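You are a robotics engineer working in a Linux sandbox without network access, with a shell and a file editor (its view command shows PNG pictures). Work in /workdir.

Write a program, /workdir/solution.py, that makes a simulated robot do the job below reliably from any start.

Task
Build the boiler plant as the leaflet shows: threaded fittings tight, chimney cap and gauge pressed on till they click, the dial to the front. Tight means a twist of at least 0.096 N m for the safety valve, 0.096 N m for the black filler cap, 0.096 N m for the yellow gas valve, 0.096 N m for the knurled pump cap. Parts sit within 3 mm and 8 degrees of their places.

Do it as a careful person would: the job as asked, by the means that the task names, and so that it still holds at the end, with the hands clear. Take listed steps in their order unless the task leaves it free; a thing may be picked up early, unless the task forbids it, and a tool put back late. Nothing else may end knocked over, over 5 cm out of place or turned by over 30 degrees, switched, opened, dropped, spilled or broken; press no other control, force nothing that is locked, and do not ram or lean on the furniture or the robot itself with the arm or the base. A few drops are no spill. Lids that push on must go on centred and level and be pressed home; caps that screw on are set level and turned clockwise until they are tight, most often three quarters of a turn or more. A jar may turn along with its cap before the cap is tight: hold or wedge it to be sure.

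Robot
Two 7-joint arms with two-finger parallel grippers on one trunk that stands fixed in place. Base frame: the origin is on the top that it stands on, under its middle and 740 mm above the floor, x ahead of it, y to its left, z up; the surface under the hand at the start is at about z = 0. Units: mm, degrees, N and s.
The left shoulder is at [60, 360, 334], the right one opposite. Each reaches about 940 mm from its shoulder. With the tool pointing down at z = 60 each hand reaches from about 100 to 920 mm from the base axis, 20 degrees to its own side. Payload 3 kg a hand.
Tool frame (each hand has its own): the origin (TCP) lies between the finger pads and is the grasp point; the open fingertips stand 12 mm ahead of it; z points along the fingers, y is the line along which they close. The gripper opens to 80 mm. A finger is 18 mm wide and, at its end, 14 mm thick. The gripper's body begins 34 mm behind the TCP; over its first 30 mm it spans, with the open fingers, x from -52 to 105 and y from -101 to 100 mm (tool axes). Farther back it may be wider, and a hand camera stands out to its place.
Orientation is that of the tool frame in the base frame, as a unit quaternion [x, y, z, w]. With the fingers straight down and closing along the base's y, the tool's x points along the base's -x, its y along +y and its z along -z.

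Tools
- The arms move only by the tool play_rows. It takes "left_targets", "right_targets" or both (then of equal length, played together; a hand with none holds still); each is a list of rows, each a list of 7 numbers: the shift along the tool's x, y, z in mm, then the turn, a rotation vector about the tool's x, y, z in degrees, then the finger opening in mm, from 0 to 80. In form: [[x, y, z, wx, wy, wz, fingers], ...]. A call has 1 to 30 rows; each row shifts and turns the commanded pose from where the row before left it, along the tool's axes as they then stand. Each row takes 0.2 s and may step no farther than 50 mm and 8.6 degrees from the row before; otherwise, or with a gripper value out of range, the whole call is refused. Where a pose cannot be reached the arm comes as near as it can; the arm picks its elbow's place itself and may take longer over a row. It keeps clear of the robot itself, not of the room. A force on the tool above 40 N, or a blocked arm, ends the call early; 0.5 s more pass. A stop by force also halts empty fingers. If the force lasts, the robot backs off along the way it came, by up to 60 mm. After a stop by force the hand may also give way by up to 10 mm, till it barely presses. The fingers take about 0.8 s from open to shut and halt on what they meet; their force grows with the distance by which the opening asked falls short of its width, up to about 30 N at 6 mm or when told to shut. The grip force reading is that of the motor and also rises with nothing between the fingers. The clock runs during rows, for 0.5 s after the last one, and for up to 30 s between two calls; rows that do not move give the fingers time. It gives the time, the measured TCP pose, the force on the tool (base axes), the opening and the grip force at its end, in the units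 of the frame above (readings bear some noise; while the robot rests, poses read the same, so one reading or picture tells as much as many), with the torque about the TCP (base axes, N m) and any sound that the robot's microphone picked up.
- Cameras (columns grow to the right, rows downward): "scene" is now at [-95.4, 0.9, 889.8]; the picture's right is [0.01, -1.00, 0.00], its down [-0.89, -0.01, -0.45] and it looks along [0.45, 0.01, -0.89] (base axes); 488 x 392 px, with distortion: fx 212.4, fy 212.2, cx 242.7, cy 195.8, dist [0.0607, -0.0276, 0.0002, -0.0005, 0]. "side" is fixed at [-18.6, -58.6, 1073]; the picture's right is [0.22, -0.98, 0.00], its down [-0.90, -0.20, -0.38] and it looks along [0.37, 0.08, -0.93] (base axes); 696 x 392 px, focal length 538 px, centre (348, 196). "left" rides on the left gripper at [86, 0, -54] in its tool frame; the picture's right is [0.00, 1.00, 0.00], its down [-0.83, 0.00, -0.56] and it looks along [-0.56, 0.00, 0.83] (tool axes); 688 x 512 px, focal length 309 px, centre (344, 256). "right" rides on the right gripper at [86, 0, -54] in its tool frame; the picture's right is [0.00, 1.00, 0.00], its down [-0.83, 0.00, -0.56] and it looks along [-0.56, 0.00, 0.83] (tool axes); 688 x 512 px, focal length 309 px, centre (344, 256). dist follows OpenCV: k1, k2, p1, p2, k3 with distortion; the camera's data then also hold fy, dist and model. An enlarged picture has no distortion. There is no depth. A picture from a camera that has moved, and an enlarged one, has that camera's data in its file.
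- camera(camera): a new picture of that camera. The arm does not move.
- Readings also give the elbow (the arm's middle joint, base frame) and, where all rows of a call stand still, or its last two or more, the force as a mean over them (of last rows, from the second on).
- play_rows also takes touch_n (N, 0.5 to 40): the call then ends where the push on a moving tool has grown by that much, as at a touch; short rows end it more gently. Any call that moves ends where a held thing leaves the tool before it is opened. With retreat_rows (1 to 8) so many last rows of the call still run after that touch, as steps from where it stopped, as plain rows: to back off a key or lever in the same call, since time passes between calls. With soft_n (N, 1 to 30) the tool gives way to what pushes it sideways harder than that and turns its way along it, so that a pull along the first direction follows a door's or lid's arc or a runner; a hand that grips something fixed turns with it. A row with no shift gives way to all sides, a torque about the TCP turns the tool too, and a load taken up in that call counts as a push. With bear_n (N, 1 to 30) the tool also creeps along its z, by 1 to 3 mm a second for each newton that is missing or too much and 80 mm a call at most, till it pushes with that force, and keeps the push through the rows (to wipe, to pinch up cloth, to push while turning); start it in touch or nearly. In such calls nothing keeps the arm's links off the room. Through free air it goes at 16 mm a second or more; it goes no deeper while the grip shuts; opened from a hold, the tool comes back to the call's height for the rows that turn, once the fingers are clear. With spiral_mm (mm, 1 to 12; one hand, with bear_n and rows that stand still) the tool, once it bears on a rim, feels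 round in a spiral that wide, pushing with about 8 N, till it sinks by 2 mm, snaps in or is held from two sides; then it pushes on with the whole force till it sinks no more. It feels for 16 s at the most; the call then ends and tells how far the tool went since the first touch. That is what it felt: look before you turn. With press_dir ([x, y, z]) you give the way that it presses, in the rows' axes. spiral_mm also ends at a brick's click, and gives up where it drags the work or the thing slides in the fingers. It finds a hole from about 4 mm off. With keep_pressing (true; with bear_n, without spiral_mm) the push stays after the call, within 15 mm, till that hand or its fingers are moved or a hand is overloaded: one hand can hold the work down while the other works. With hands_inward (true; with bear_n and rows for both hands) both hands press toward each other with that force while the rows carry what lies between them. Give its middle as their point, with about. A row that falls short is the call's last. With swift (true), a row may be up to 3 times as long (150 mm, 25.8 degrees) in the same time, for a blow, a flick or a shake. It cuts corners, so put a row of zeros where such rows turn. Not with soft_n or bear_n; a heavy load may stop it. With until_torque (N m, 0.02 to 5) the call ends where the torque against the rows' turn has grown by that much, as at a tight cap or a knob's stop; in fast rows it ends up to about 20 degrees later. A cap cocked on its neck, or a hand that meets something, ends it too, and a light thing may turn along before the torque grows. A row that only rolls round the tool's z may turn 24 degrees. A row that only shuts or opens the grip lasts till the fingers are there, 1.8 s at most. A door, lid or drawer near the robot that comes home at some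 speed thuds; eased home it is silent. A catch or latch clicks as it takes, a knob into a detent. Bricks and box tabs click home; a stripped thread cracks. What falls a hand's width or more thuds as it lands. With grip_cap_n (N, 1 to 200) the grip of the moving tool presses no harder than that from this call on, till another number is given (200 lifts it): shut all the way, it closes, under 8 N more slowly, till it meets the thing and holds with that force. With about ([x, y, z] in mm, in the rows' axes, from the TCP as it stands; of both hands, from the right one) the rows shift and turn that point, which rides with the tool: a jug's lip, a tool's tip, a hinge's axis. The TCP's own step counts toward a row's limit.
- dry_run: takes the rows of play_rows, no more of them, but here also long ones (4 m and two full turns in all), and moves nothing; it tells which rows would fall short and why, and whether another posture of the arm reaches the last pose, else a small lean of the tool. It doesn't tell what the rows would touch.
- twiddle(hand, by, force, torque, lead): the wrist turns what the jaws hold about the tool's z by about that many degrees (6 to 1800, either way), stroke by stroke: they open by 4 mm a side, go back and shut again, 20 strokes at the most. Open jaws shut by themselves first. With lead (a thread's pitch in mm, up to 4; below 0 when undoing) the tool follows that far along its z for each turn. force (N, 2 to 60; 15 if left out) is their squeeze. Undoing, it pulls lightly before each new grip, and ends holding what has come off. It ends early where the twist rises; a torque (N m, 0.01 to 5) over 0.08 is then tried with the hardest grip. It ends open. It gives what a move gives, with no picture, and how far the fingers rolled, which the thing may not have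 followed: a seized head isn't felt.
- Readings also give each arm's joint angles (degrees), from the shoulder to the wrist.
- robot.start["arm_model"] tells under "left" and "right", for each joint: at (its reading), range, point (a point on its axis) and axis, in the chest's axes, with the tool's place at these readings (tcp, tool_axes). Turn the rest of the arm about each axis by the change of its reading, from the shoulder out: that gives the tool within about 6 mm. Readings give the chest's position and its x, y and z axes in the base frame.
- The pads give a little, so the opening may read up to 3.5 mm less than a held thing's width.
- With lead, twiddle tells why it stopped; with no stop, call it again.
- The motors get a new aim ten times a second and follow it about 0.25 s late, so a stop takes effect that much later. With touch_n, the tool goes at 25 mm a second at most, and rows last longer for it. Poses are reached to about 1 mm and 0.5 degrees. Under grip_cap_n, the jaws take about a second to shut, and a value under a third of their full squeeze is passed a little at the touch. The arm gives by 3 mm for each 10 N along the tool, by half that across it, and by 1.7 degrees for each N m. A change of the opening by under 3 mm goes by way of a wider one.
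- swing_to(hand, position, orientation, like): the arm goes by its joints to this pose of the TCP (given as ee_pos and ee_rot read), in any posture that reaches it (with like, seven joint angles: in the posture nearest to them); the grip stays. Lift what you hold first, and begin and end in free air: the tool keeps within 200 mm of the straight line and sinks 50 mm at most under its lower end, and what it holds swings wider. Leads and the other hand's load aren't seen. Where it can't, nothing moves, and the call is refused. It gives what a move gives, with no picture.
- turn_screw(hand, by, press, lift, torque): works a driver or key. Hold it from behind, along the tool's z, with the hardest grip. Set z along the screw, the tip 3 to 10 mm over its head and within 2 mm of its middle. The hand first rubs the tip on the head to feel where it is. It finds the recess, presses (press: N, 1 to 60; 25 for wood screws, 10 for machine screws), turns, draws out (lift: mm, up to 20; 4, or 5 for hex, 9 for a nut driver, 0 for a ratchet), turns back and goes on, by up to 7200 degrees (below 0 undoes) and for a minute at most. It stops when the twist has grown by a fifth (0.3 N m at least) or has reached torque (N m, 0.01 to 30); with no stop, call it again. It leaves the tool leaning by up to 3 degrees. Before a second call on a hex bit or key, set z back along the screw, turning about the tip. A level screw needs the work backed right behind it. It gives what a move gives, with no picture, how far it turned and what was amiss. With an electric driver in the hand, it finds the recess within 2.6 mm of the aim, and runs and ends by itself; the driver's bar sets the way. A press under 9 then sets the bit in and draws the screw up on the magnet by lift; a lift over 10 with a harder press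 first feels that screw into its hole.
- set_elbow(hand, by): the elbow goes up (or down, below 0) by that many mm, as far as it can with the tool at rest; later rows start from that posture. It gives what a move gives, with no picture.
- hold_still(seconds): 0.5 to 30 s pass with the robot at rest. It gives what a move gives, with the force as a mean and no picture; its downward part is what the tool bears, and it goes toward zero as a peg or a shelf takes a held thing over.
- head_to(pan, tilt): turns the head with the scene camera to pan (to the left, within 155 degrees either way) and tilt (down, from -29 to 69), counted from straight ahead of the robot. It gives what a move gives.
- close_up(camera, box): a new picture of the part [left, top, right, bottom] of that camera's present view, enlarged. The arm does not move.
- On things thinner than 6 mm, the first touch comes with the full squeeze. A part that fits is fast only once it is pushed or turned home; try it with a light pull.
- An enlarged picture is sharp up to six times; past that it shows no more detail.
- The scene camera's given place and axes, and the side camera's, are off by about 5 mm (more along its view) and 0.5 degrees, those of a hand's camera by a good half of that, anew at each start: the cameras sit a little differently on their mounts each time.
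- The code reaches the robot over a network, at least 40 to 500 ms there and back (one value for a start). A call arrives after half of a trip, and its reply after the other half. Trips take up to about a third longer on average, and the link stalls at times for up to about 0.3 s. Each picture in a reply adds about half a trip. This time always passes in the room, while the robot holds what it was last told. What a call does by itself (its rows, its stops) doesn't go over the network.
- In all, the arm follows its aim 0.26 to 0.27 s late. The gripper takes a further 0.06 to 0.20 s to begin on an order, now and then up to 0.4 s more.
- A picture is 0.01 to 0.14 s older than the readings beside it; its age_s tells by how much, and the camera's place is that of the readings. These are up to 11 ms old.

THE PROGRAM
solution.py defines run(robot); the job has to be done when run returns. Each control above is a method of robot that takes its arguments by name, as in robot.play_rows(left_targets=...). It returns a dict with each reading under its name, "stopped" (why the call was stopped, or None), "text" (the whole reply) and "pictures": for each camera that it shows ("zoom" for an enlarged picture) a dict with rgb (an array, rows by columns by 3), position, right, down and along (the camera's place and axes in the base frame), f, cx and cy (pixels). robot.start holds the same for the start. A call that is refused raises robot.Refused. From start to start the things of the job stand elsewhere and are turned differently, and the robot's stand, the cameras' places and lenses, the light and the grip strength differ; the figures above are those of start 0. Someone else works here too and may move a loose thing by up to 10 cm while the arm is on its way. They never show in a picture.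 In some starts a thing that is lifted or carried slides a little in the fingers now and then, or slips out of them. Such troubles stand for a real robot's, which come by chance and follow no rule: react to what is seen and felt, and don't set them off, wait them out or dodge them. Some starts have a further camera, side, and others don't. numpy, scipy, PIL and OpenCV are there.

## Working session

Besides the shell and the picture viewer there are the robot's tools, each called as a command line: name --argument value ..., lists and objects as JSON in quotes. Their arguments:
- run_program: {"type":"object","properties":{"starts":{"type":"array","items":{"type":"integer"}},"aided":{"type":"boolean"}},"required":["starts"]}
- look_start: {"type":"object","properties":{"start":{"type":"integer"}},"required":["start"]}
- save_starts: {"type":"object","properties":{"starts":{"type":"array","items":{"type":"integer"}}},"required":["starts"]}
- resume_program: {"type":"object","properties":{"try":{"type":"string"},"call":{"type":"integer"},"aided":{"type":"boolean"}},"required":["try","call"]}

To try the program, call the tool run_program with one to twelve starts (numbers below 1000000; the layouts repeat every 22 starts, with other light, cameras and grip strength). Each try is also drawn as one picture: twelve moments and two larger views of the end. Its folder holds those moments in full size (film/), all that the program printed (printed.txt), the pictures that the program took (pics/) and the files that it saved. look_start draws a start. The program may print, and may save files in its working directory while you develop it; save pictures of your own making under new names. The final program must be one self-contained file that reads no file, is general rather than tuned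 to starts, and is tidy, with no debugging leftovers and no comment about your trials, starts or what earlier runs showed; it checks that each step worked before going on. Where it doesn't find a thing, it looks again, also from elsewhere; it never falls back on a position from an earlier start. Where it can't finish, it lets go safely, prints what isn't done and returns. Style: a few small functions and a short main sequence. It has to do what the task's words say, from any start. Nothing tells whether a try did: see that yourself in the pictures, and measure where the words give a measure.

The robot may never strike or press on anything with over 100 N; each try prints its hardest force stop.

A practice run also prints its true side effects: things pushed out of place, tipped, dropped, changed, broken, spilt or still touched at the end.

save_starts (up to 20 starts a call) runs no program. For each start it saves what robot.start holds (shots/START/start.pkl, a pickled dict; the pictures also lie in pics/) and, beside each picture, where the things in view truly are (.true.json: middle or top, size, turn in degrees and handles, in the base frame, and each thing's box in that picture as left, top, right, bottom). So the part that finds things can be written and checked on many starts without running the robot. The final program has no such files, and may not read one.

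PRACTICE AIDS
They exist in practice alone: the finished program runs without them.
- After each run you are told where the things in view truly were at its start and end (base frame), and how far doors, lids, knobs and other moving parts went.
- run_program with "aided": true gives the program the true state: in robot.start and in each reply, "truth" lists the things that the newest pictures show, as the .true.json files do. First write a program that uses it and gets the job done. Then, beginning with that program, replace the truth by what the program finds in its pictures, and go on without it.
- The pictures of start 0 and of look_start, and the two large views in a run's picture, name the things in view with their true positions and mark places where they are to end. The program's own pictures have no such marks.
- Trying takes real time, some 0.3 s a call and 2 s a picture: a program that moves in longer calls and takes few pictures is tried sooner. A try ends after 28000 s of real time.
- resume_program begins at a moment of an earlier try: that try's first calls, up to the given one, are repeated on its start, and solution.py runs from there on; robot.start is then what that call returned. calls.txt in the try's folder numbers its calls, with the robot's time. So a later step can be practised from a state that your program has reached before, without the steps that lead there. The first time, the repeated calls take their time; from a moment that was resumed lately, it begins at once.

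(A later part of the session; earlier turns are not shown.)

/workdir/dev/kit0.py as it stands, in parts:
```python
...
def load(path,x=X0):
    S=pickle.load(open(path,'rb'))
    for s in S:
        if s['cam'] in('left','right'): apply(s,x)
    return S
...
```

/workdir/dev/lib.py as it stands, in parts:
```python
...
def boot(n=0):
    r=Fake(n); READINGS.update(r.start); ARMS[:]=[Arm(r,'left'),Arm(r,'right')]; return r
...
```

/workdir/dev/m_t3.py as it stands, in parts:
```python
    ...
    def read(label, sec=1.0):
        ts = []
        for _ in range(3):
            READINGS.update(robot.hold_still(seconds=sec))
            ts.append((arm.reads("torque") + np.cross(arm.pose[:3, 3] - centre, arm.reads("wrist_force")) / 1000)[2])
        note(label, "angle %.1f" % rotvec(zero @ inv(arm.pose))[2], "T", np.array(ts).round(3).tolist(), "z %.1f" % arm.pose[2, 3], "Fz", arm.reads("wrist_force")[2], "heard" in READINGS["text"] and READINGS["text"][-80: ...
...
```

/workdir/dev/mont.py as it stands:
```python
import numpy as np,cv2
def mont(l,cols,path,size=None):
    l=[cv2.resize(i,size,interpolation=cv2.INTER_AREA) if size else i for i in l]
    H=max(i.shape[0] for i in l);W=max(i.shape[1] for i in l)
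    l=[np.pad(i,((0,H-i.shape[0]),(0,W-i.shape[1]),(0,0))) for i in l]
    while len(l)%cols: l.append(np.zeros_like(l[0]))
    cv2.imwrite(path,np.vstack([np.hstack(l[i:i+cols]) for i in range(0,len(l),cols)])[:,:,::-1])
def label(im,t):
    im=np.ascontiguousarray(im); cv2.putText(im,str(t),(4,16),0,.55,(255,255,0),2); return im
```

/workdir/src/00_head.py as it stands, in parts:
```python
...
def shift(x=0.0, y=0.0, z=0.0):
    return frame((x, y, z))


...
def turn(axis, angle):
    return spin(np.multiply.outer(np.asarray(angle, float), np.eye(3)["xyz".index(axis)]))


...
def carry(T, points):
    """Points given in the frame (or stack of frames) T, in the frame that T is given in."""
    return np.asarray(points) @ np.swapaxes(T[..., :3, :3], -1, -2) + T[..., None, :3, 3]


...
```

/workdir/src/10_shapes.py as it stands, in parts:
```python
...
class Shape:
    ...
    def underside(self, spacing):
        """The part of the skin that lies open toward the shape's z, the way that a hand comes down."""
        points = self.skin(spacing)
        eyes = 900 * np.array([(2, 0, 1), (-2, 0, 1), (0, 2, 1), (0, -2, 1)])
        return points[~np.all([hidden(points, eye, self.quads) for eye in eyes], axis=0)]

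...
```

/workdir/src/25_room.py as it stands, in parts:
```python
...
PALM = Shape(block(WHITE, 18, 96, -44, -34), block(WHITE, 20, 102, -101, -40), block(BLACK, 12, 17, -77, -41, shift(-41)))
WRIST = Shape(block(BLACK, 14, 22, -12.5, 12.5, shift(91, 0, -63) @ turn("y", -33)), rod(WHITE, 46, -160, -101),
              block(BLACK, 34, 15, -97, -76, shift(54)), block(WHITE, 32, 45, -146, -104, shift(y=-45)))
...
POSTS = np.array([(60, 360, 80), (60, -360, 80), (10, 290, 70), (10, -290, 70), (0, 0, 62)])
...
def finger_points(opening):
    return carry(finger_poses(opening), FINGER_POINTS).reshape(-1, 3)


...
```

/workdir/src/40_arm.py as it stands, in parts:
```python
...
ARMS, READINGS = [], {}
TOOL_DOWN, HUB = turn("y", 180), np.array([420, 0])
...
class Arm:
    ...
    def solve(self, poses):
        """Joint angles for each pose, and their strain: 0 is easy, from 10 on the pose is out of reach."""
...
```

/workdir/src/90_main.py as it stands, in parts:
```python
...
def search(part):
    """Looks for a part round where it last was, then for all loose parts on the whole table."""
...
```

```bash
cd /workdir && cat dev/hooks.py dev/lib.py dev/m_t4.py dev/g5.py build.sh dev/ev.sh
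```

```text
# dev hooks
import resource as _resource, time as _time, pickle as _pickle, os as _os
np.set_printoptions(suppress=True, linewidth=200, precision=2)
_SEEN = Counter(); _T0 = _time.time(); _LOG = []; _COUNT = [0]; QUIET = False


def note(*words):
    text = " ".join(("%.2f" % w) if isinstance(w, (float, np.floating)) else str(w) for w in words)
    if _os.path.basename(_os.getcwd()) == "workdir":
        if not QUIET: print(text)
        return
    with open("log.txt", "a") as f:
        f.write("[%4d cpu%4d t%6.1f] %s\n" % (_time.time() - _T0, _time.process_time(), READINGS.get("time", 0), text))


def keep_view(view):
    _os.makedirs("views", exist_ok=True)
    view.number = _COUNT[0]; _COUNT[0] += 1
    d = {k: v for k, v in view.__dict__.items() if k not in ("arm", "rgb", "robot_parts", "colours")}
    d["parts"] = [([PALM, FINGER, WRIST].index(s), p) for s, p in view.robot_parts]
    d.update(side=view.arm.side, png=cv2.imencode(".png", view.rgb, [cv2.IMWRITE_PNG_COMPRESSION, 1])[1], mount=view.arm.mount,
             world={t.name: t.pose for t in FURNITURE + PARTS}, load=[(a.side, a.load and a.load.name, a.hold, a.pose) for a in ARMS])
    _pickle.dump(d, open("views/%04d.pkl" % view.number, "wb"))
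    note("view", view.number, view.arm.side, "f", int(view.f), view.eye)


def save_state(path):
    _pickle.dump(dict(poses={t.name: t.pose for t in FURNITURE + PARTS}, built=[t.name for t in PARTS if t.built], fast=[t.name for t in PARTS if t.fast], mounts=[a.mount for a in ARMS],
                      gains=[a.gains for a in ARMS], bench=BENCH.copy()), open(path, "wb"))


def load_state(path):
    d = _pickle.load(open(path, "rb"))
    for t in FURNITURE + PARTS:
        t.pose, t.built, t.fast = d["poses"][t.name], t.name in d["built"], t.name in d.get("fast", [])
    for a, m, g in zip(ARMS, d["mounts"], d["gains"]):
        a.mount, a.gains = m, g
    BENCH[:] = d["bench"]


class Counted:
    def __init__(self, robot):
        self.robot, self.start, self.count, self.Refused = robot, robot.start, 0, robot.Refused

    def __getattr__(self, name):
        def call(**kw):
            self.count += 1
            return getattr(self.robot, name)(**kw)
        return call


def off(part, pose):
    """Error of a part against a pose, for the log."""
    d = inv(pose) @ part.pose
    return "d%s tilt %.1f yaw %.1f" % (d[:3, 3].round(2), angle(d[:3, 2], UP), rotvec(d)[2])


def note_play(arm, rows, options):
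    extra = [l for l in READINGS["text"].splitlines() if not l.startswith(("time", "left_", "right_", "chest", "head", "stopped", "left joints", "right joints"))]
    text = " ".join([READINGS["stopped"] or ""] + extra)
    for a, b in (("(the readings are from after the stop)", ""), ("the commanded pose is now the measured one", ""), ("the commanded pose now lies on the row's line, as far along as the tool got", ""), ("the force on the tool changed by as much as was asked", "touch"), ("stopped in ", ""), (" (left hand)", ""), (" (right hand)", "")):
        text = text.replace(a, b)
    note("  play", arm.side[0], len(rows), options or "", arm.pose[:3, 3], "F", arm.reads("wrist_force"), "T", arm.reads("torque"), "w", arm.reads("opening"), text)


def note_dry(arm, reply, last, rows, pull):
    if "short" in reply:
        note("DRY", arm.side, rows, pull, last[:3, 3].round(), reply[reply.index("("):][:150].replace("the arm would ", "").replace("short by ", ""))


def checkpoint(part):
    _os.makedirs("states", exist_ok=True)
    count = getattr(ARMS[0].robot, "count", 0)
    save_state("states/%d.pkl" % count)
    note("CHECKPOINT", count, part and part.name, part and part.built, "rss", _resource.getrusage(0).ru_maxrss // 1024)
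    _SEEN[part] += 1
    if _os.path.exists("/workdir/limits"):
        most, minutes = map(int, open("/workdir/limits").read().split())
        if part and not part.built and _SEEN[part] >= most or _time.time() - _T0 > 60 * minutes:
            raise Trouble("dev limit")


def resume(robot):
    """Dev: /workdir/resume.txt names a state file for resumed tries; /workdir/skip skips the survey where it is known."""
    n = int(_os.getcwd().split("start")[-1].split("_")[0])
    if robot.start["time"] > 1:
        path = [l.strip() for l in open("/workdir/resume.txt") if f"start{n}/" in l][-1]
        robot.count = int(path.split("/")[-1][:-4])
        load_state("/workdir/" + path)
        for a in ARMS:
            a.opening = float(a.reads("opening"))
        return True
    if _os.path.exists("/workdir/skip") and _os.path.exists(f"/workdir/data/state{n}.pkl"):
        load_state(f"/workdir/data/state{n}.pkl")
        return True
    return False


def MARGIN_TEST(arm, grasp, start, centre, turned):
    if not _os.path.exists("/workdir/margin"):
        return
    for level in (0.14, 0.17, 0.2, 0.25):
        arm.grip(grasp.opening)
        arm.follow(arc(nudge(start, [0, 0, 0, 0, 0, -turned], centre), centre, -turned))
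        arm.grip(0)
        stopped = arm.follow(arc(arm.pose, centre, min(grasp.stroke, 30)), until_torque=level)
        turned = rotvec(start @ inv(arm.pose))[2]
        note("margin", level, bool(stopped), turned, arm.reads("grip_force"))
        if not stopped:
            break
import glob, sys, pickle, json, time
sys.path.insert(0,'/workdir/dev')
from mont import *
for _f in sorted(glob.glob('/workdir/src/*.py'))+['/workdir/dev/hooks.py']: exec(compile(open(_f).read(),_f,'exec'))
class Fake:
    def __init__(s,n=0): s.start=pickle.load(open(f'/workdir/shots/{n}/start.pkl','rb'))
def boot(n=0):
    r=Fake(n); READINGS.update(r.start); ARMS[:]=[Arm(r,'left'),Arm(r,'right')]; return r
BY={t.name:t for t in FURNITURE+PARTS}
def load_view(path):
    d=pickle.load(open(path,'rb')); v=View.__new__(View); v.__dict__.update(d); v.rgb=cv2.imdecode(d['png'],1); del v.png
    v.arm=ARMS[d['side']=='right']; return v
def load_views(run): return [load_view(p) for p in sorted(glob.glob(run+'/views/*.pkl'))]
_lv=load_view
def load_view(path):
    v=_lv(path)
    if hasattr(v,'parts'): v.robot_parts=[([PALM,FINGER,WRIST][k],p) for k,p in v.parts]
    else:
        v.robot_parts=[(PALM,v.hand)]+[(FINGER,p) for p in v.hand@finger_poses(v.opening)]
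        v.arm_balls=np.concatenate([v.beside,POST_BALLS])
    return v
TRUE={'boiler bedplate':PLATE,'ceramic burner':BURNER,'copper boiler':BOILER,'steam dome':DOME,'black chimney':CHIMNEY,'red gas tank':GAS,'blue water tank':WATER,'hand pump':PUMP,'wing valve':WING,'pump ram':RAM,'yellow gas pipe':GAS_PIPE,'white feed pipe':FEED_PIPE,'blue water pipe':WATER_PIPE,'safety valve':SAFETY,'black filler cap':FILLER,'boiler saddle':LEFT_SADDLE}
def truth(n):
    out={}
    for f in glob.glob(f'/workdir/shots/{n%22}/pics/*.true.json'):
        for t in json.load(open(f))['things']:
            if t['name'] not in TRUE: continue
            th=TRUE[t['name']]
            if th is LEFT_SADDLE and th in out and out[th]['centre']!=t['centre']: th=RIGHT_SADDLE
            out[th]=t
    return out
def true_pose(th,t): return frame(t['centre'])@turn('z',t['yaw'])@frame(-th.shape.middle)
def reset():
    BENCH[:]=[[70,-680],[725,760]]
    for t in FURNITURE+PARTS: t.pose=None
    for a in ARMS: a.mount=HERE
def draw(v,things=None,k=1):
    im=cv2.resize(v.rgb,None,fx=k,fy=k,interpolation=cv2.INTER_CUBIC) if k!=1 else v.rgb.copy()
    for t in things or standing():
        p,*_=visible_outline(t,v,2000)
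        for u in (v.project(carry(t.pose,p))+.5)*k-.5: cv2.circle(im,tuple(int(round(x*8)) for x in u),4,(0,255,255),-1,16,3)
    return im
def crop(v,p,rad,things=None,px=200,tag=''):
    u=v.project(np.array([p],float))[0]; z=px/2/(rad*v.f/np.linalg.norm(p-v.eye))
    M=np.array([[-z,0,px/2+z*u[0]],[0,-z,px/2+z*u[1]]]); im=cv2.convertScaleAbs(cv2.warpAffine(v.rgb,M,(px,px),flags=cv2.INTER_CUBIC),alpha=1.25)
    for t in things or []:
        q,*_=visible_outline(t,v,600)
        if len(q):
            for w in v.project(carry(t.pose,q))@M[:,:2].T+M[:,2]: cv2.circle(im,tuple(int(round(x*8)) for x in w),4,(0,255,255),-1,16,3)
    return label(im,tag) if tag else im
RUNS={0:'013_start0',2:'013_start2',**{n:f'014_start{n}' for n in (1,3,4,5,6,7,8,9,10,15,18,19)}}
def gainmap(v,m):
    g=GAINS[m][v.colours].reshape(v.rgb.shape[:2]); im=np.stack([np.clip(-g,0,1)*160,np.clip(g,0,1)*255,(v.colours.reshape(g.shape)>=COVERED*HUE_COUNT.prod())*120],-1)
    return (im*.75+v.rgb*.25).astype('u1')


def run(robot):
    import re
    n = int(_os.getcwd().split("start")[-1].split("_")[0])
    READINGS.update(robot.start)
    ARMS[:] = [Arm(robot, "left"), Arm(robot, "right")]
    if n > 10:
        find_everything()
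        save_state(f"/workdir/data/state{n}.pkl")
        return
    for a in ARMS:
        a.park(Relief(floor=280))
    out, relief = [], Relief()
    arm = ARMS[0]
    post = POSTS[n]
    arm.opening = 36.0
    arm.grip(36)
    for lean, roll, z, bearing in itertools.product((15, 35, 50, 65), (0, 180, 90, 30, 150), (20, 60, 130), (0, -40, 40)):
        if bearing and z == 60 or roll in (30, 150) and z != 20:
            continue
        def at(r):
            return shift(*post[:2], z) @ turn("z", bearing) @ shift(r) @ turn("y", lean) @ TOOL_DOWN @ turn("z", roll)
        rs = np.arange(240, 70, -10)
        if arm.solve(at(rs[0])[None])[1][0] > 50:
            continue
        path = arm.route(at(rs[0]), relief, 70)
        path = path[::-(len(path) // 13 + 1)][::-1]
        poses = np.array([*path, *[at(r) for r in rs]])
        text = robot.dry_run(left_targets=arm.rows(poses))["text"]
        out.append(dict(lean=lean, roll=roll, z=z, bearing=bearing, first=len(path), poses=poses, text=text))
        _pickle.dump(out, open("oracle.pkl", "wb"))
# hard parts: which have no grasp at all with only the furniture round them
exec(open('/workdir/dev/lib.py').read())
boot(0)
def show(g,part):
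    if not g: return 'NONE'
    W=g.pose; T=part.pose@W; kind='table' if not g.goal.hosts else 'holder' if g.goal.hosts==[RACK] else 'final'
    return '%s %.1f %s w%.0f/%.0f lean%.0f/%.0f'%(kind,g.cost,g.arm.side[0],g.width,g.opening,angle(T[:3,2],-UP),angle((g.goal.pose()@W)[:3,2],-UP))
if __name__=='__main__':
  for n in map(int,sys.argv[1:]):
    load_state(f'data/state{n}.pkl')
    for part in PARTS:
        r=post_room(part.middle[None],POSTS[:2])+80; r0=np.hypot(*part.middle[:2])
        if min(r,r0)<170 or part.middle[0]>560:
            with posed({p:None for p in PARTS if p is not part}):
                t=time.process_time(); g=first_plan(part,itertools.islice(table_goals(part),0,None,3))
                if not g or g.cost>12: print(n,part.name,part.middle.round(),'r %.0f t%.0f'%(r,angle(part.pose[:3,2],UP)),show(g,part),'%.1fs'%(time.process_time()-t),flush=True)
#!/bin/bash
# build.sh [extra file]: dev build with hooks; build.sh final: tidy build
cd /workdir
if [ "$1" = final ]; then cat src/*.py | python3 dev/strip.py > solution.py
else cat src/*.py dev/hooks.py $1 > solution.py; fi
python3 -m py_compile solution.py && wc -l solution.py
#!/bin/bash
# ev.sh run [from] [to] [width]: events only (sim time range)
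sed -E 's/np.float64//g; s/^\[ *([0-9]+) cpu *[0-9]+ t *([0-9]+)\.[0-9]\]/\2/; s/array//g; s/\[ +/[/g; s/  +/ /g' /workdir/runs/$1/log.txt | awk -v a=${2:-0} -v b=${3:-99999} '$1>=a && $1<=b' | grep -E "PLAN|TROUBLE|SITS NOT|SEARCHED|CHECK plate|DRY|margin|crack|thud|NOGRASP|left the|blocked|spiral [a-z]|CHECKPOINT [0-9]+ None" | sed -E 's/ play . [0-9]+ .* w [0-9.]+ / STOP /; s/\[[^]]*\] lean/lean/; s/board with holders/H/; s/is not where it was/LOST/' | cut -c1-${4:-110}
```

```bash
cd /workdir && export OMP_NUM_THREADS=1 OPENBLAS_NUM_THREADS=1 && python3 - <<'E'
import pickle
for n in (0,1):
    o=pickle.load(open(f'runs/024_start{n}/oracle.pkl','rb'))
    print(n,len(o))
    for d in o[:3]+o[30:32]:
        print(d['lean'],d['roll'],d['z'],d['bearing'],d['first'],d['text'][:900])
E
```

```text
0 81
35 0 20 0 9 left hand would fall short: row 20, 21, 22, 23, 24, 25, 26 (row 20: joint 4 at its end (1 is at the shoulder); short by 12.0 mm and 0.0 degrees; no clear posture reaches the last pose from here)
35 0 20 -40 11 left hand would fall short: row 21, 22, 23, 24, 25, 26, 27, 28 (row 21: the arm would meet the robot's body; short by 5.0 mm and 0.0 degrees; no clear posture reaches the last pose from here)
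35 0 20 40 9 left hand would fall short: row 20, 21, 22, 23, 24, 25, 26 (row 20: the arm would meet the robot's body; short by 7.0 mm and 0.0 degrees; no clear posture reaches the last pose from here)
50 0 60 0 9 left hand would fall short: row 23, 24, 25, 26 (row 23: the arm would meet the robot's body; short by 8.0 mm and 0.0 degrees; no clear posture reaches the last pose from here)
50 0 130 0 7 left hand would fall short: row 21, 22, 23, 24 (row 21: the arm would meet the robot's body; short by 7.0 mm and 0.0 degrees; no clear posture reaches the last pose from here)
1 46
15 0 20 0 11 left hand would fall short: row 18, 19, 20, 21, 22, 23, 24, 25, 26, 27, 28 (row 18: the arm would meet the robot's body; short by 11.0 mm and 0.0 degrees; no clear posture reaches the last pose from here)
15 0 20 40 10 left hand would fall short: row 16, 17, 18, 19, 20, 21, 22, 23, 24, 25, 26, 27 (row 16: the arm would meet the robot's body; short by 4.0 mm and 0.0 degrees; no clear posture reaches the last pose from here)
15 0 60 0 11 left hand would fall short: row 18, 19, 20, 21, 22, 23, 24, 25, 26, 27, 28 (row 18: the arm would meet the robot's body; short by 10.0 mm and 0.0 degrees; no clear posture reaches the last pose from here)
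50 0 20 40 10 left hand would fall short: row 23, 24, 25, 26, 27 (row 23: the arm would meet the robot's body; short by 11.0 mm and 0.0 degrees; no clear posture reaches the last pose from here)
50 0 130 40 12 left hand would fall short: row 26, 27, 28, 29 (row 26: the arm would meet the other arm; short by 10.0 mm and 0.0 degrees; no clear posture reaches the last pose from here)
```

```bash
cd /workdir && export OMP_NUM_THREADS=1 OPENBLAS_NUM_THREADS=1 && cat > dev/o1.py <<'E'
exec(open('/workdir/dev/lib.py').read())
import re
boot(0)
for n in (0,1):
    o=pickle.load(open(f'runs/024_start{n}/oracle.pkl','rb'))
    post=POSTS[n]
    for d in o:
        m=re.search(r'\(row (\d+): (.*?);\s*short by ([\d.]+) mm and ([\d.]+)',d['text'])
        if not m: print(n,d['lean'],d['roll'],d['z'],d['bearing'],'OK all'); continue
        row=int(m.group(1))-1
        if row<d['first']: print(n,d['lean'],d['roll'],d['z'],d['bearing'],'route',m.group(2)[-22:]); continue
        r=240-10*(row-d['first'])+float(m.group(3))
        T=shift(*post[:2], d['z']) @ turn("z", d['bearing']) @ shift(r) @ turn("y", d['lean']) @ TOOL_DOWN @ turn("z", d['roll'])
        def nearest(pts):
            P=carry(T,pts); h=np.hypot(P[:,0]-post[0],P[:,1]-post[1]); k=h.argmin(); return '%3.0f@%3.0f'%(h[k],P[k,2])
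        ang=ARMS[0].solve(T[None])[0][0]
        print(n,'l%d r%3d z%3d b%3d'%(d['lean'],d['roll'],d['z'],d['bearing']),'r=%3.0f'%r,m.group(2)[-12:],'deg',m.group(4),'fing',nearest(finger_points(36)),'palm',nearest(PALM.underside(6)),'wrist',nearest(WRIST.underside(10)),ang[[3,5]].round())
E
python3 dev/o1.py
```

```text
0 l35 r  0 z 20 b  0 r=152 he shoulder) deg 0.0 fing 139@ 15 palm 157@ 58 wrist  99@112 [171.  31.]
0 l35 r  0 z 20 b-40 r=155 robot's body deg 0.0 fing 142@ 15 palm 160@ 58 wrist 102@112 [171.  32.]
0 l35 r  0 z 20 b 40 r=147 robot's body deg 0.0 fing 134@ 15 palm 152@ 58 wrist  94@112 [171.  31.]
0 l35 r  0 z 60 b  0 r=125 robot's body deg 0.0 fing 112@ 55 palm 130@ 98 wrist  72@152 [171.  42.]
0 l35 r  0 z130 b  0 r=141 robot's body deg 0.0 fing 128@125 palm 146@168 wrist  88@222 [171.  63.]
0 l35 r  0 z130 b-40 r=120 he shoulder) deg 0.0 fing 107@125 palm 125@168 wrist  67@222 [171.  68.]
0 l35 r  0 z130 b 40 r=120 he shoulder) deg 0.0 fing 107@125 palm 125@168 wrist  67@222 [171.  68.]
0 l35 r180 z 20 b  0 r=130 he shoulder) deg 0.0 fing 117@ 15 palm 110@ 84 wrist 150@129 [171.  29.]
0 l35 r180 z 20 b-40 r=130 he shoulder) deg 0.0 fing 117@ 15 palm 110@ 84 wrist 150@129 [171.  29.]
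0 l35 r180 z 20 b 40 r=130 he shoulder) deg 0.0 fing 117@ 15 palm 110@ 84 wrist 150@129 [171.  29.]
0 l35 r180 z 60 b  0 r=160 he shoulder) deg 0.0 fing 147@ 55 palm 140@124 wrist 180@169 [171.  42.]
0 l35 r180 z130 b  0 r=144 robot's body deg 0.0 fing 131@125 palm 124@194 wrist 164@239 [171.  63.]
0 l35 r180 z130 b-40 r=144 robot's body deg 0.0 fing 131@125 palm 124@194 wrist 164@239 [171.  63.]
0 l35 r180 z130 b 40 r=144 robot's body deg 0.0 fing 131@125 palm 124@194 wrist 164@239 [171.  63.]
0 l35 r 90 z 20 b  0 r=161 robot's body deg 0.0 fing 127@ 29 palm 100@111 wrist 147@157 [171.  32.]
0 l35 r 90 z 20 b-40 r=162 robot's body deg 0.0 fing 128@ 29 palm 101@111 wrist 148@157 [171.  32.]
0 l35 r 90 z 20 b 40 r=156 robot's body deg 0.0 fing 122@ 29 palm  95@111 wrist 142@157 [171.  32.]
0 l35 r 90 z 60 b  0 r=161 he shoulder) deg 0.0 fing 127@ 69 palm 100@151 wrist 147@197 [171.  42.]
0 l35 r 90 z130 b  0 r=144 robot's body deg 0.0 fing 110@139 palm  83@221 wrist 130@267 [171.  63.]
0 l35 r 90 z130 b-40 r=138 robot's body deg 0.0 fing 104@139 palm  77@221 wrist 124@267 [171.  64.]
0 l35 r 90 z130 b 40 r=144 robot's body deg 0.0 fing 110@139 palm  83@221 wrist 130@267 [171.  63.]
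0 l35 r 30 z 20 b  0 r=147 he shoulder) deg 0.0 fing 123@ 24 palm 135@ 79 wrist 100@111 [171.  31.]
0 l35 r 30 z 20 b-40 r=146 he shoulder) deg 0.0 fing 122@ 24 palm 134@ 79 wrist  99@111 [171.  31.]
0 l35 r 30 z 20 b 40 r=134 robot's body deg 0.0 fing 110@ 24 palm 123@ 78 wrist  88@111 [171.  30.]
0 l35 r150 z 20 b  0 r=120 robot's body deg 0.0 fing  96@ 24 palm 100@ 85 wrist 135@144 [171.  29.]
0 l35 r150 z 20 b-40 r=124 robot's body deg 0.0 fing 100@ 24 palm 104@ 85 wrist 139@147 [171.  29.]
0 l35 r150 z 20 b 40 r=115 robot's body deg 0.0 fing  91@ 24 palm  95@ 85 wrist 131@144 [171.  29.]
0 l50 r  0 z 20 b  0 r=128 robot's body deg 0.0 fing 114@ 19 palm 143@ 56 wrist 101@122 [166.  46.]
0 l50 r  0 z 20 b-40 r=129 robot's body deg 0.0 fing 115@ 19 palm 144@ 56 wrist 102@122 [166.  46.]
0 l50 r  0 z 20 b 40 r=122 robot's body deg 0.0 fing 109@ 19 palm 137@ 56 wrist  95@122 [167.  45.]
0 l50 r  0 z 60 b  0 r=118 robot's body deg 0.0 fing 105@ 59 palm 133@ 96 wrist  91@162 [171.  53.]
0 l50 r  0 z130 b  0 r=117 robot's body deg 0.0 fing 104@129 palm 132@166 wrist  90@232 [171.  71.]
0 l50 r  0 z130 b-40 r=119 robot's body deg 0.0 fing 106@129 palm 134@166 wrist  92@232 [171.  71.]
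0 l50 r  0 z130 b 40 r=111 he shoulder) deg 0.0 fing  98@129 palm 126@166 wrist  84@232 [171.  71.]
0 l50 r180 z 20 b  0 r=102 robot's body deg 0.0 fing  89@ 19 palm  99@ 87 wrist 150@120 [170.  43.]
0 l50 r180 z 20 b-40 r=105 robot's body deg 0.0 fing  92@ 19 palm 102@ 87 wrist 153@120 [170.  43.]
0 l50 r180 z 20 b 40 r= 98 robot's body deg 0.0 fing  85@ 19 palm  95@ 87 wrist 146@120 [171.  42.]
0 l50 r180 z 60 b  0 r=119 robot's body deg 0.0 fing 106@ 59 palm 116@127 wrist 167@160 [170.  53.]
0 l50 r180 z130 b  0 r=118 robot's body deg 0.0 fing 105@129 palm 115@197 wrist 166@230 [171.  71.]
0 l50 r180 z130 b-40 r=120 he shoulder) deg 0.0 fing 107@129 palm 117@197 wrist 168@230 [171.  71.]
0 l50 r180 z130 b 40 r=113 robot's body deg 0.0 fing 100@129 palm 110@197 wrist 161@230 [171.  71.]
0 l50 r 90 z 20 b  0 r=136 robot's body deg 0.0 fing 106@ 37 palm 100@115 wrist 158@156 [165.  47.]
0 l50 r 90 z 20 b-40 r=138 robot's body deg 0.0 fing 108@ 37 palm 102@115 wrist 160@156 [165.  47.]
0 l50 r 90 z 20 b 40 r=132 robot's body deg 0.0 fing 102@ 37 palm  96@115 wrist 154@156 [166.  46.]
0 l50 r 90 z 60 b  0 r=134 robot's body deg 0.0 fing 104@ 77 palm  98@155 wrist 156@196 [168.  55.]
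0 l50 r 90 z130 b  0 r=132 robot's body deg 0.0 fing 102@147 palm  96@225 wrist 154@266 [170.  71.]
0 l50 r 90 z130 b-40 r=135 robot's body deg 0.0 fing 105@147 palm  99@225 wrist 157@266 [170.  71.]
0 l50 r 90 z130 b 40 r=129 robot's body deg 0.0 fing  99@147 palm  93@225 wrist 151@266 [171.  71.]
0 l50 r 30 z 20 b  0 r=125 robot's body deg 0.0 fing 103@ 31 palm 129@ 77 wrist 103@121 [167.  46.]
0 l50 r 30 z 20 b-40 r=126 robot's body deg 0.0 fing 104@ 31 palm 130@ 77 wrist 104@121 [167.  46.]
0 l50 r 30 z 20 b 40 r=121 robot's body deg 0.0 fing  99@ 31 palm 125@ 77 wrist  99@121 [167.  45.]
0 l50 r150 z 20 b  0 r=121 robot's body deg 0.0 fing  99@ 31 palm 118@ 88 wrist 166@139 [167.  45.]
0 l50 r150 z 20 b-40 r=126 robot's body deg 0.0 fing 104@ 31 palm 123@ 88 wrist 171@143 [167.  46.]
0 l50 r150 z 20 b 40 r=116 robot's body deg 0.0 fing  94@ 31 palm 113@ 88 wrist 161@139 [168.  44.]
0 l65 r  0 z 20 b  0 r=100 robot's body deg 0.0 fing  87@ 23 palm 123@ 51 wrist 100@126 [160.  58.]
0 l65 r  0 z 20 b-40 r=101 robot's body deg 0.0 fing  88@ 23 palm 124@ 51 wrist 101@126 [160.  58.]
0 l65 r  0 z 20 b 40 r= 94 robot's body deg 0.0 fing  81@ 23 palm 117@ 51 wrist  94@126 [161.  57.]
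0 l65 r  0 z 60 b  0 r=117 robot's body deg 0.0 fing 104@ 63 palm 140@ 91 wrist 117@166 [161.  66.]
0 l65 r  0 z130 b  0 r=117 robot's body deg 0.0 fing 104@133 palm 140@161 wrist 117@236 [164.  80.]
0 l65 r  0 z130 b-40 r=119 robot's body deg 0.0 fing 106@133 palm 142@161 wrist 119@236 [164.  80.]
0 l65 r  0 z130 b 40 r=112 robot's body deg 0.0 fing  99@133 palm 135@161 wrist 112@236 [165.  79.]
0 l65 r180 z 20 b  0 r= 98 robot's body deg 0.0 fing  85@ 23 palm 113@ 85 wrist 170@104 [161.  58.]
0 l65 r180 z 20 b-40 r= 96 robot's body deg 0.0 fing  83@ 23 palm 111@ 85 wrist 168@104 [161.  57.]
0 l65 r180 z 20 b 40 r= 94 robot's body deg 0.0 fing  81@ 23 palm 109@ 85 wrist 166@104 [161.  57.]
0 l65 r180 z 60 b  0 r=118 robot's body deg 0.0 fing 105@ 63 palm 133@125 wrist 190@144 [161.  66.]
0 l65 r180 z130 b  0 r=118 robot's body deg 0.0 fing 105@133 palm 133@195 wrist 190@214 [164.  80.]
0 l65 r180 z130 b-40 r=119 robot's body deg 0.0 fing 106@133 palm 134@195 wrist 191@214 [164.  80.]
0 l65 r180 z130 b 40 r=113 robot's body deg 0.0 fing 100@133 palm 128@195 wrist 185@214 [165.  79.]
0 l65 r 90 z 20 b  0 r=128 robot's body deg 0.0 fing 103@ 45 palm 118@121 wrist 184@146 [156.  61.]
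0 l65 r 90 z 20 b-40 r=131 robot's body deg 0.0 fing 106@ 45 palm 121@121 wrist 187@146 [155.  62.]
0 l65 r 90 z 20 b 40 r=122 robot's body deg 0.0 fing  97@ 45 palm 112@121 wrist 178@146 [157.  61.]
0 l65 r 90 z 60 b  0 r=127 robot's body deg 0.0 fing 102@ 85 palm 117@161 wrist 183@186 [159.  67.]
0 l65 r 90 z130 b  0 r=125 robot's body deg 0.0 fing 100@155 palm 115@231 wrist 181@256 [163.  80.]
0 l65 r 90 z130 b-40 r=128 robot's body deg 0.0 fing 103@155 palm 118@231 wrist 184@256 [162.  80.]
0 l65 r 90 z130 b 40 r=121 robot's body deg 0.0 fing  96@155 palm 111@231 wrist 177@256 [163.  80.]
0 l65 r 30 z 20 b  0 r=124 robot's body deg 0.0 fing 106@ 37 palm 142@ 71 wrist 128@124 [157.  61.]
0 l65 r 30 z 20 b-40 r=124 robot's body deg 0.0 fing 106@ 37 palm 142@ 71 wrist 128@124 [157.  61.]
0 l65 r 30 z 20 b 40 r=119 robot's body deg 0.0 fing 101@ 37 palm 137@ 71 wrist 123@124 [157.  60.]
0 l65 r150 z 20 b  0 r=120 robot's body deg 0.0 fing 102@ 37 palm 135@ 87 wrist 192@104 [157.  60.]
0 l65 r150 z 20 b-40 r=125 robot's body deg 0.0 fing 107@ 37 palm 140@ 87 wrist 197@104 [156.  61.]
0 l65 r150 z 20 b 40 r=115 robot's body deg 0.0 fing  97@ 37 palm 130@ 87 wrist 187@104 [158.  60.]
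1 l15 r  0 z 20 b  0 r=191 robot's body deg 0.0 fing 180@ 11 palm 182@ 64 wrist 102@112 [64. 58.]
1 l15 r  0 z 20 b 40 r=194 robot's body deg 0.0 fing 183@ 11 palm 185@ 64 wrist 105@112 [114.  22.]
1 l15 r  0 z 60 b  0 r=190 robot's body deg 0.0 fing 179@ 51 palm 181@104 wrist 101@152 [67. 60.]
1 l15 r  0 z130 b  0 r=180 he other arm deg 0.0 fing 169@121 palm 171@174 wrist  91@222 [70. 64.]
1 l15 r  0 z130 b 40 r=160 he other arm deg 0.0 fing 149@121 palm 151@174 wrist  71@222 [114.  33.]
1 l15 r180 z 20 b  0 r=146 he other arm deg 0.0 fing 135@ 11 palm 105@ 73 wrist 128@129 [70. 54.]
1 l15 r180 z 20 b 40 r=146 robot's body deg 0.0 fing 135@ 11 palm 105@ 73 wrist 128@129 [110.  23.]
1 l15 r180 z 60 b  0 r=150 he other arm deg 0.0 fing 139@ 51 palm 109@113 wrist 132@169 [72. 57.]
1 l15 r180 z130 b  0 r=170 he other arm deg 0.0 fing 159@121 palm 129@183 wrist 152@239 [71. 63.]
1 l15 r180 z130 b 40 r=126 he other arm deg 0.0 fing 116@121 palm  85@183 wrist 108@239 [111.  34.]
1 l15 r 90 z 20 b  0 r=190 robot's body deg 0.0 fing 151@ 45 palm 102@ 85 wrist 130@144 [64. 57.]
1 l15 r 90 z 20 b 40 r=193 robot's body deg 0.0 fing 154@ 45 palm 105@ 85 wrist 133@144 [114.  22.]
1 l15 r 90 z 60 b  0 r=190 robot's body deg 0.0 fing 151@ 85 palm 102@125 wrist 130@184 [67. 60.]
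1 l15 r 90 z130 b  0 r=180 he other arm deg 0.0 fing 141@155 palm  92@195 wrist 120@254 [70. 64.]
1 l15 r 90 z130 b 40 r=170 he other arm deg 0.0 fing 131@155 palm  82@195 wrist 110@254 [115.  33.]
1 l15 r 30 z 20 b  0 r=175 robot's body deg 0.0 fing 150@ 15 palm 142@ 75 wrist  97@111 [67. 56.]
1 l15 r 30 z 20 b 40 r=175 robot's body deg 0.0 fing 150@ 15 palm 142@ 75 wrist  97@111 [113.  22.]
1 l15 r150 z 20 b  0 r=148 he other arm deg 0.0 fing 124@ 15 palm 107@ 74 wrist 122@139 [70. 54.]
1 l15 r150 z 20 b 40 r=145 robot's body deg 0.0 fing 121@ 15 palm 104@ 74 wrist 119@138 [110.  23.]
1 l35 r  0 z 20 b 40 r=156 robot's body deg 0.0 fing 143@ 15 palm 161@ 58 wrist 103@112 [110.  24.]
1 l35 r  0 z130 b  0 r=120 he other arm deg 0.0 fing 107@125 palm 125@168 wrist  67@222 [68. 72.]
1 l35 r  0 z130 b 40 r=119 robot's body deg 0.0 fing 106@125 palm 124@168 wrist  66@222 [113.  32.]
1 l35 r180 z 20 b 40 r=123 he other arm deg 0.0 fing 110@ 15 palm 103@ 84 wrist 143@129 [108.  22.]
1 l35 r180 z130 b  0 r=119 he other arm deg 0.0 fing 106@125 palm  99@194 wrist 139@239 [68. 72.]
1 l35 r180 z130 b 40 r=119 robot's body deg 0.0 fing 106@125 palm  99@194 wrist 139@239 [113.  32.]
1 l35 r 90 z 20 b 40 r=164 robot's body deg 0.0 fing 130@ 29 palm 103@111 wrist 150@157 [111.  24.]
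1 l35 r 90 z130 b  0 r=137 robot's body deg 0.0 fing 103@139 palm  76@221 wrist 123@267 [65. 74.]
1 l35 r 90 z130 b 40 r=140 robot's body deg 0.0 fing 106@139 palm  79@221 wrist 126@267 [114.  33.]
1 l35 r 30 z 20 b 40 r=144 robot's body deg 0.0 fing 120@ 24 palm 132@ 79 wrist  97@111 [109.  23.]
1 l35 r150 z 20 b 40 r=124 robot's body deg 0.0 fing 100@ 24 palm 104@ 85 wrist 139@147 [108.  22.]
1 l50 r  0 z 20 b 40 r=131 robot's body deg 0.0 fing 117@ 19 palm 146@ 56 wrist 104@122 [106.  34.]
1 l50 r  0 z130 b 40 r=120 he other arm deg 0.0 fing 107@129 palm 135@166 wrist  93@232 [112.  40.]
1 l50 r180 z 20 b 40 r=106 robot's body deg 0.0 fing  93@ 19 palm 103@ 87 wrist 154@120 [104.  32.]
1 l50 r180 z130 b 40 r=120 he other arm deg 0.0 fing 107@129 palm 117@197 wrist 168@230 [112.  40.]
1 l50 r 90 z 20 b 40 r=140 robot's body deg 0.0 fing 110@ 37 palm 104@115 wrist 162@156 [107.  35.]
1 l50 r 90 z130 b 40 r=137 robot's body deg 0.0 fing 107@147 palm 101@225 wrist 159@266 [114.  42.]
1 l50 r 30 z 20 b 40 r=126 robot's body deg 0.0 fing 104@ 31 palm 130@ 77 wrist 104@121 [106.  34.]
1 l50 r150 z 20 b 40 r=126 robot's body deg 0.0 fing 104@ 31 palm 123@ 88 wrist 171@143 [106.  34.]
1 l65 r  0 z 20 b 40 r=103 robot's body deg 0.0 fing  90@ 23 palm 126@ 51 wrist 103@126 [103.  47.]
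1 l65 r  0 z130 b 40 r=120 robot's body deg 0.0 fing 107@133 palm 143@161 wrist 120@236 [112.  53.]
1 l65 r180 z 20 b 40 r= 99 robot's body deg 0.0 fing  86@ 23 palm 114@ 85 wrist 171@104 [102.  47.]
1 l65 r180 z130 b 40 r=120 robot's body deg 0.0 fing 107@133 palm 135@195 wrist 192@214 [112.  53.]
1 l65 r 90 z 20 b 40 r=131 robot's body deg 0.0 fing 106@ 45 palm 121@121 wrist 187@146 [105.  49.]
1 l65 r 90 z130 b 40 r=129 robot's body deg 0.0 fing 104@155 palm 119@231 wrist 185@256 [112.  54.]
1 l65 r 30 z 20 b 40 r=125 robot's body deg 0.0 fing 107@ 37 palm 143@ 71 wrist 129@124 [104.  49.]
1 l65 r150 z 20 b 40 r=125 robot's body deg 0.0 fing 107@ 37 palm 140@ 87 wrist 197@104 [104.  49.]
```

```bash
cd /workdir && for n in 1 2 4 5 6 7 9; do echo "== $n: $(tail -1 runs/023_start$n/log.txt | cut -c1-30) calls $(wc -l < runs/023_start$n/calls.txt) views $(ls runs/023_start$n/views | wc -l)"; done; grep CHECKPOINT runs/023_start5/log.txt | cut -c1-90 | head -50; tail -3 runs/023_start5/calls.txt | cut -c1-200
```

```text
== 1: [4047 cpu 262 t2663.1]   play  calls 1323 views 323
== 2: [1341 cpu 110 t 768.5]   play  calls 356 views 81
== 4: [2689 cpu 117 t1554.0]   play  calls 844 views 175
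== 5: [3197 cpu 110 t1880.6]   play  calls 1028 views 199
== 6: [1434 cpu 103 t 860.8]   play  calls 452 views 102
== 7: [4263 cpu 206 t2524.8]   play  calls 1247 views 281
== 9: [1158 cpu  99 t 682.9]   play  calls 389 views 100
[ 214 cpu  28 t 109.6] CHECKPOINT 74 None None rss 242
[ 553 cpu  45 t 349.7] CHECKPOINT 194 left saddle False rss 244
[ 568 cpu  46 t 359.2] CHECKPOINT 200 left saddle True rss 244
[ 675 cpu  48 t 417.9] CHECKPOINT 233 right saddle False rss 244
[ 695 cpu  49 t 430.1] CHECKPOINT 241 right saddle True rss 244
[ 813 cpu  52 t 488.2] CHECKPOINT 275 burner False rss 244
[ 832 cpu  53 t 497.5] CHECKPOINT 281 burner True rss 244
[ 946 cpu  55 t 552.3] CHECKPOINT 311 boiler False rss 244
[ 959 cpu  56 t 558.1] CHECKPOINT 317 boiler True rss 244
[1081 cpu  59 t 611.1] CHECKPOINT 348 filler cap False rss 244
[1480 cpu  64 t 806.2] CHECKPOINT 446 filler cap False rss 244
[1490 cpu  65 t 813.4] CHECKPOINT 452 filler cap True rss 244
[1576 cpu  69 t 882.4] CHECKPOINT 491 safety valve False rss 244
[1655 cpu  72 t 934.4] CHECKPOINT 523 safety valve False rss 244
[1985 cpu  73 t1115.0] CHECKPOINT 610 safety valve False rss 244
[2000 cpu  74 t1123.8] CHECKPOINT 616 safety valve True rss 244
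[2142 cpu  76 t1196.0] CHECKPOINT 654 chimney False rss 244
[2156 cpu  76 t1205.3] CHECKPOINT 660 chimney True rss 244
[2254 cpu  79 t1259.1] CHECKPOINT 691 dome False rss 244
[2265 cpu  80 t1267.8] CHECKPOINT 697 dome True rss 244
[2368 cpu  82 t1319.0] CHECKPOINT 727 gauge False rss 244
[2380 cpu  83 t1326.7] CHECKPOINT 733 gauge True rss 244
[2499 cpu  86 t1394.2] CHECKPOINT 769 chimney cap False rss 244
[2510 cpu  87 t1403.3] CHECKPOINT 775 chimney cap True rss 244
[2593 cpu  90 t1456.0] CHECKPOINT 804 pump False rss 244
[2602 cpu  91 t1462.9] CHECKPOINT 810 pump True rss 244
[2675 cpu  93 t1520.0] CHECKPOINT 841 water tank False rss 244
[2687 cpu  94 t1529.1] CHECKPOINT 847 water tank True rss 244
[2751 cpu  98 t1573.0] CHECKPOINT 867 gas tank False rss 246
[2811 cpu  99 t1615.8] CHECKPOINT 891 gas tank False rss 246
[2891 cpu 101 t1667.5] CHECKPOINT 919 gas tank False rss 246
[2964 cpu 103 t1718.4] CHECKPOINT 946 gas tank False rss 246
[3044 cpu 105 t1769.9] CHECKPOINT 973 gas tank False rss 246
[3116 cpu 108 t1821.6] CHECKPOINT 997 gas tank False rss 246
[3188 cpu 110 t1873.0] CHECKPOINT 1025 gas tank False rss 246
1026 1873.1 s dry_run
1027 1879.8 s play_rows
1028 1880.6 s play_rows
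```

```bash
cd /workdir && free -m; nproc; for n in 1 7; do echo == $n; awk '{gsub(/\[|\]|cpu|t/," ",$0); print $1,$2,$3}' runs/023_start$n/log.txt | awk '{b=int($1/400); if(b!=l){print $1,$3, (l!=""?($1-r)/($3-s):""); r=$1;s=$3;l=b}}'; done; cat /sys/fs/cgroup/memory.max 2>/dev/null; ps aux --sort=-rss | head -5 | cut -c1-200
```

```text
               total        used        free      shared  buff/cache   available
Mem:            3984         349        3605          13         263        3635
Swap:              0           0           0
2
== 1
402 276.3 
800 532.9 1.55105
1200 751.6 1.82899
1601 1010.1 1.55126
2001 1243.6 1.71306
2401 1466.3 1.79614
2813 1785.0 1.29275
3201 2050.3 1.4625
3604 2350.3 1.34333
4001 2639.3 1.3737
== 7
400 229.1 
803 490.4 1.54229
1202 677.8 2.12914
1600 882.1 1.94812
2000 1113.0 1.73235
2403 1340.5 1.77143
2807 1621.3 1.43875
3211 1859.3 1.69748
3613 2082.6 1.80027
4000 2341.3 1.49594
USER       PID %CPU %MEM    VSZ   RSS TTY      STAT START   TIME COMMAND
root         1  0.3  0.3  66728 13888 ?        S<Ll Dec22   1:32 /process_api --firecracker-init --addr 0.0.0.0:2024 --max-ws-buffer-size 32768 --block-local-connections --log-vsock-port 5002 --contro
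agent      444  0.0  0.1   6056  5088 ?        Ss   Dec22   0:00 bash /dev/fd/3
agent     6426  0.0  0.1   7112  4212 ?        R    00:41   0:00 ps aux --sort=-rss
```

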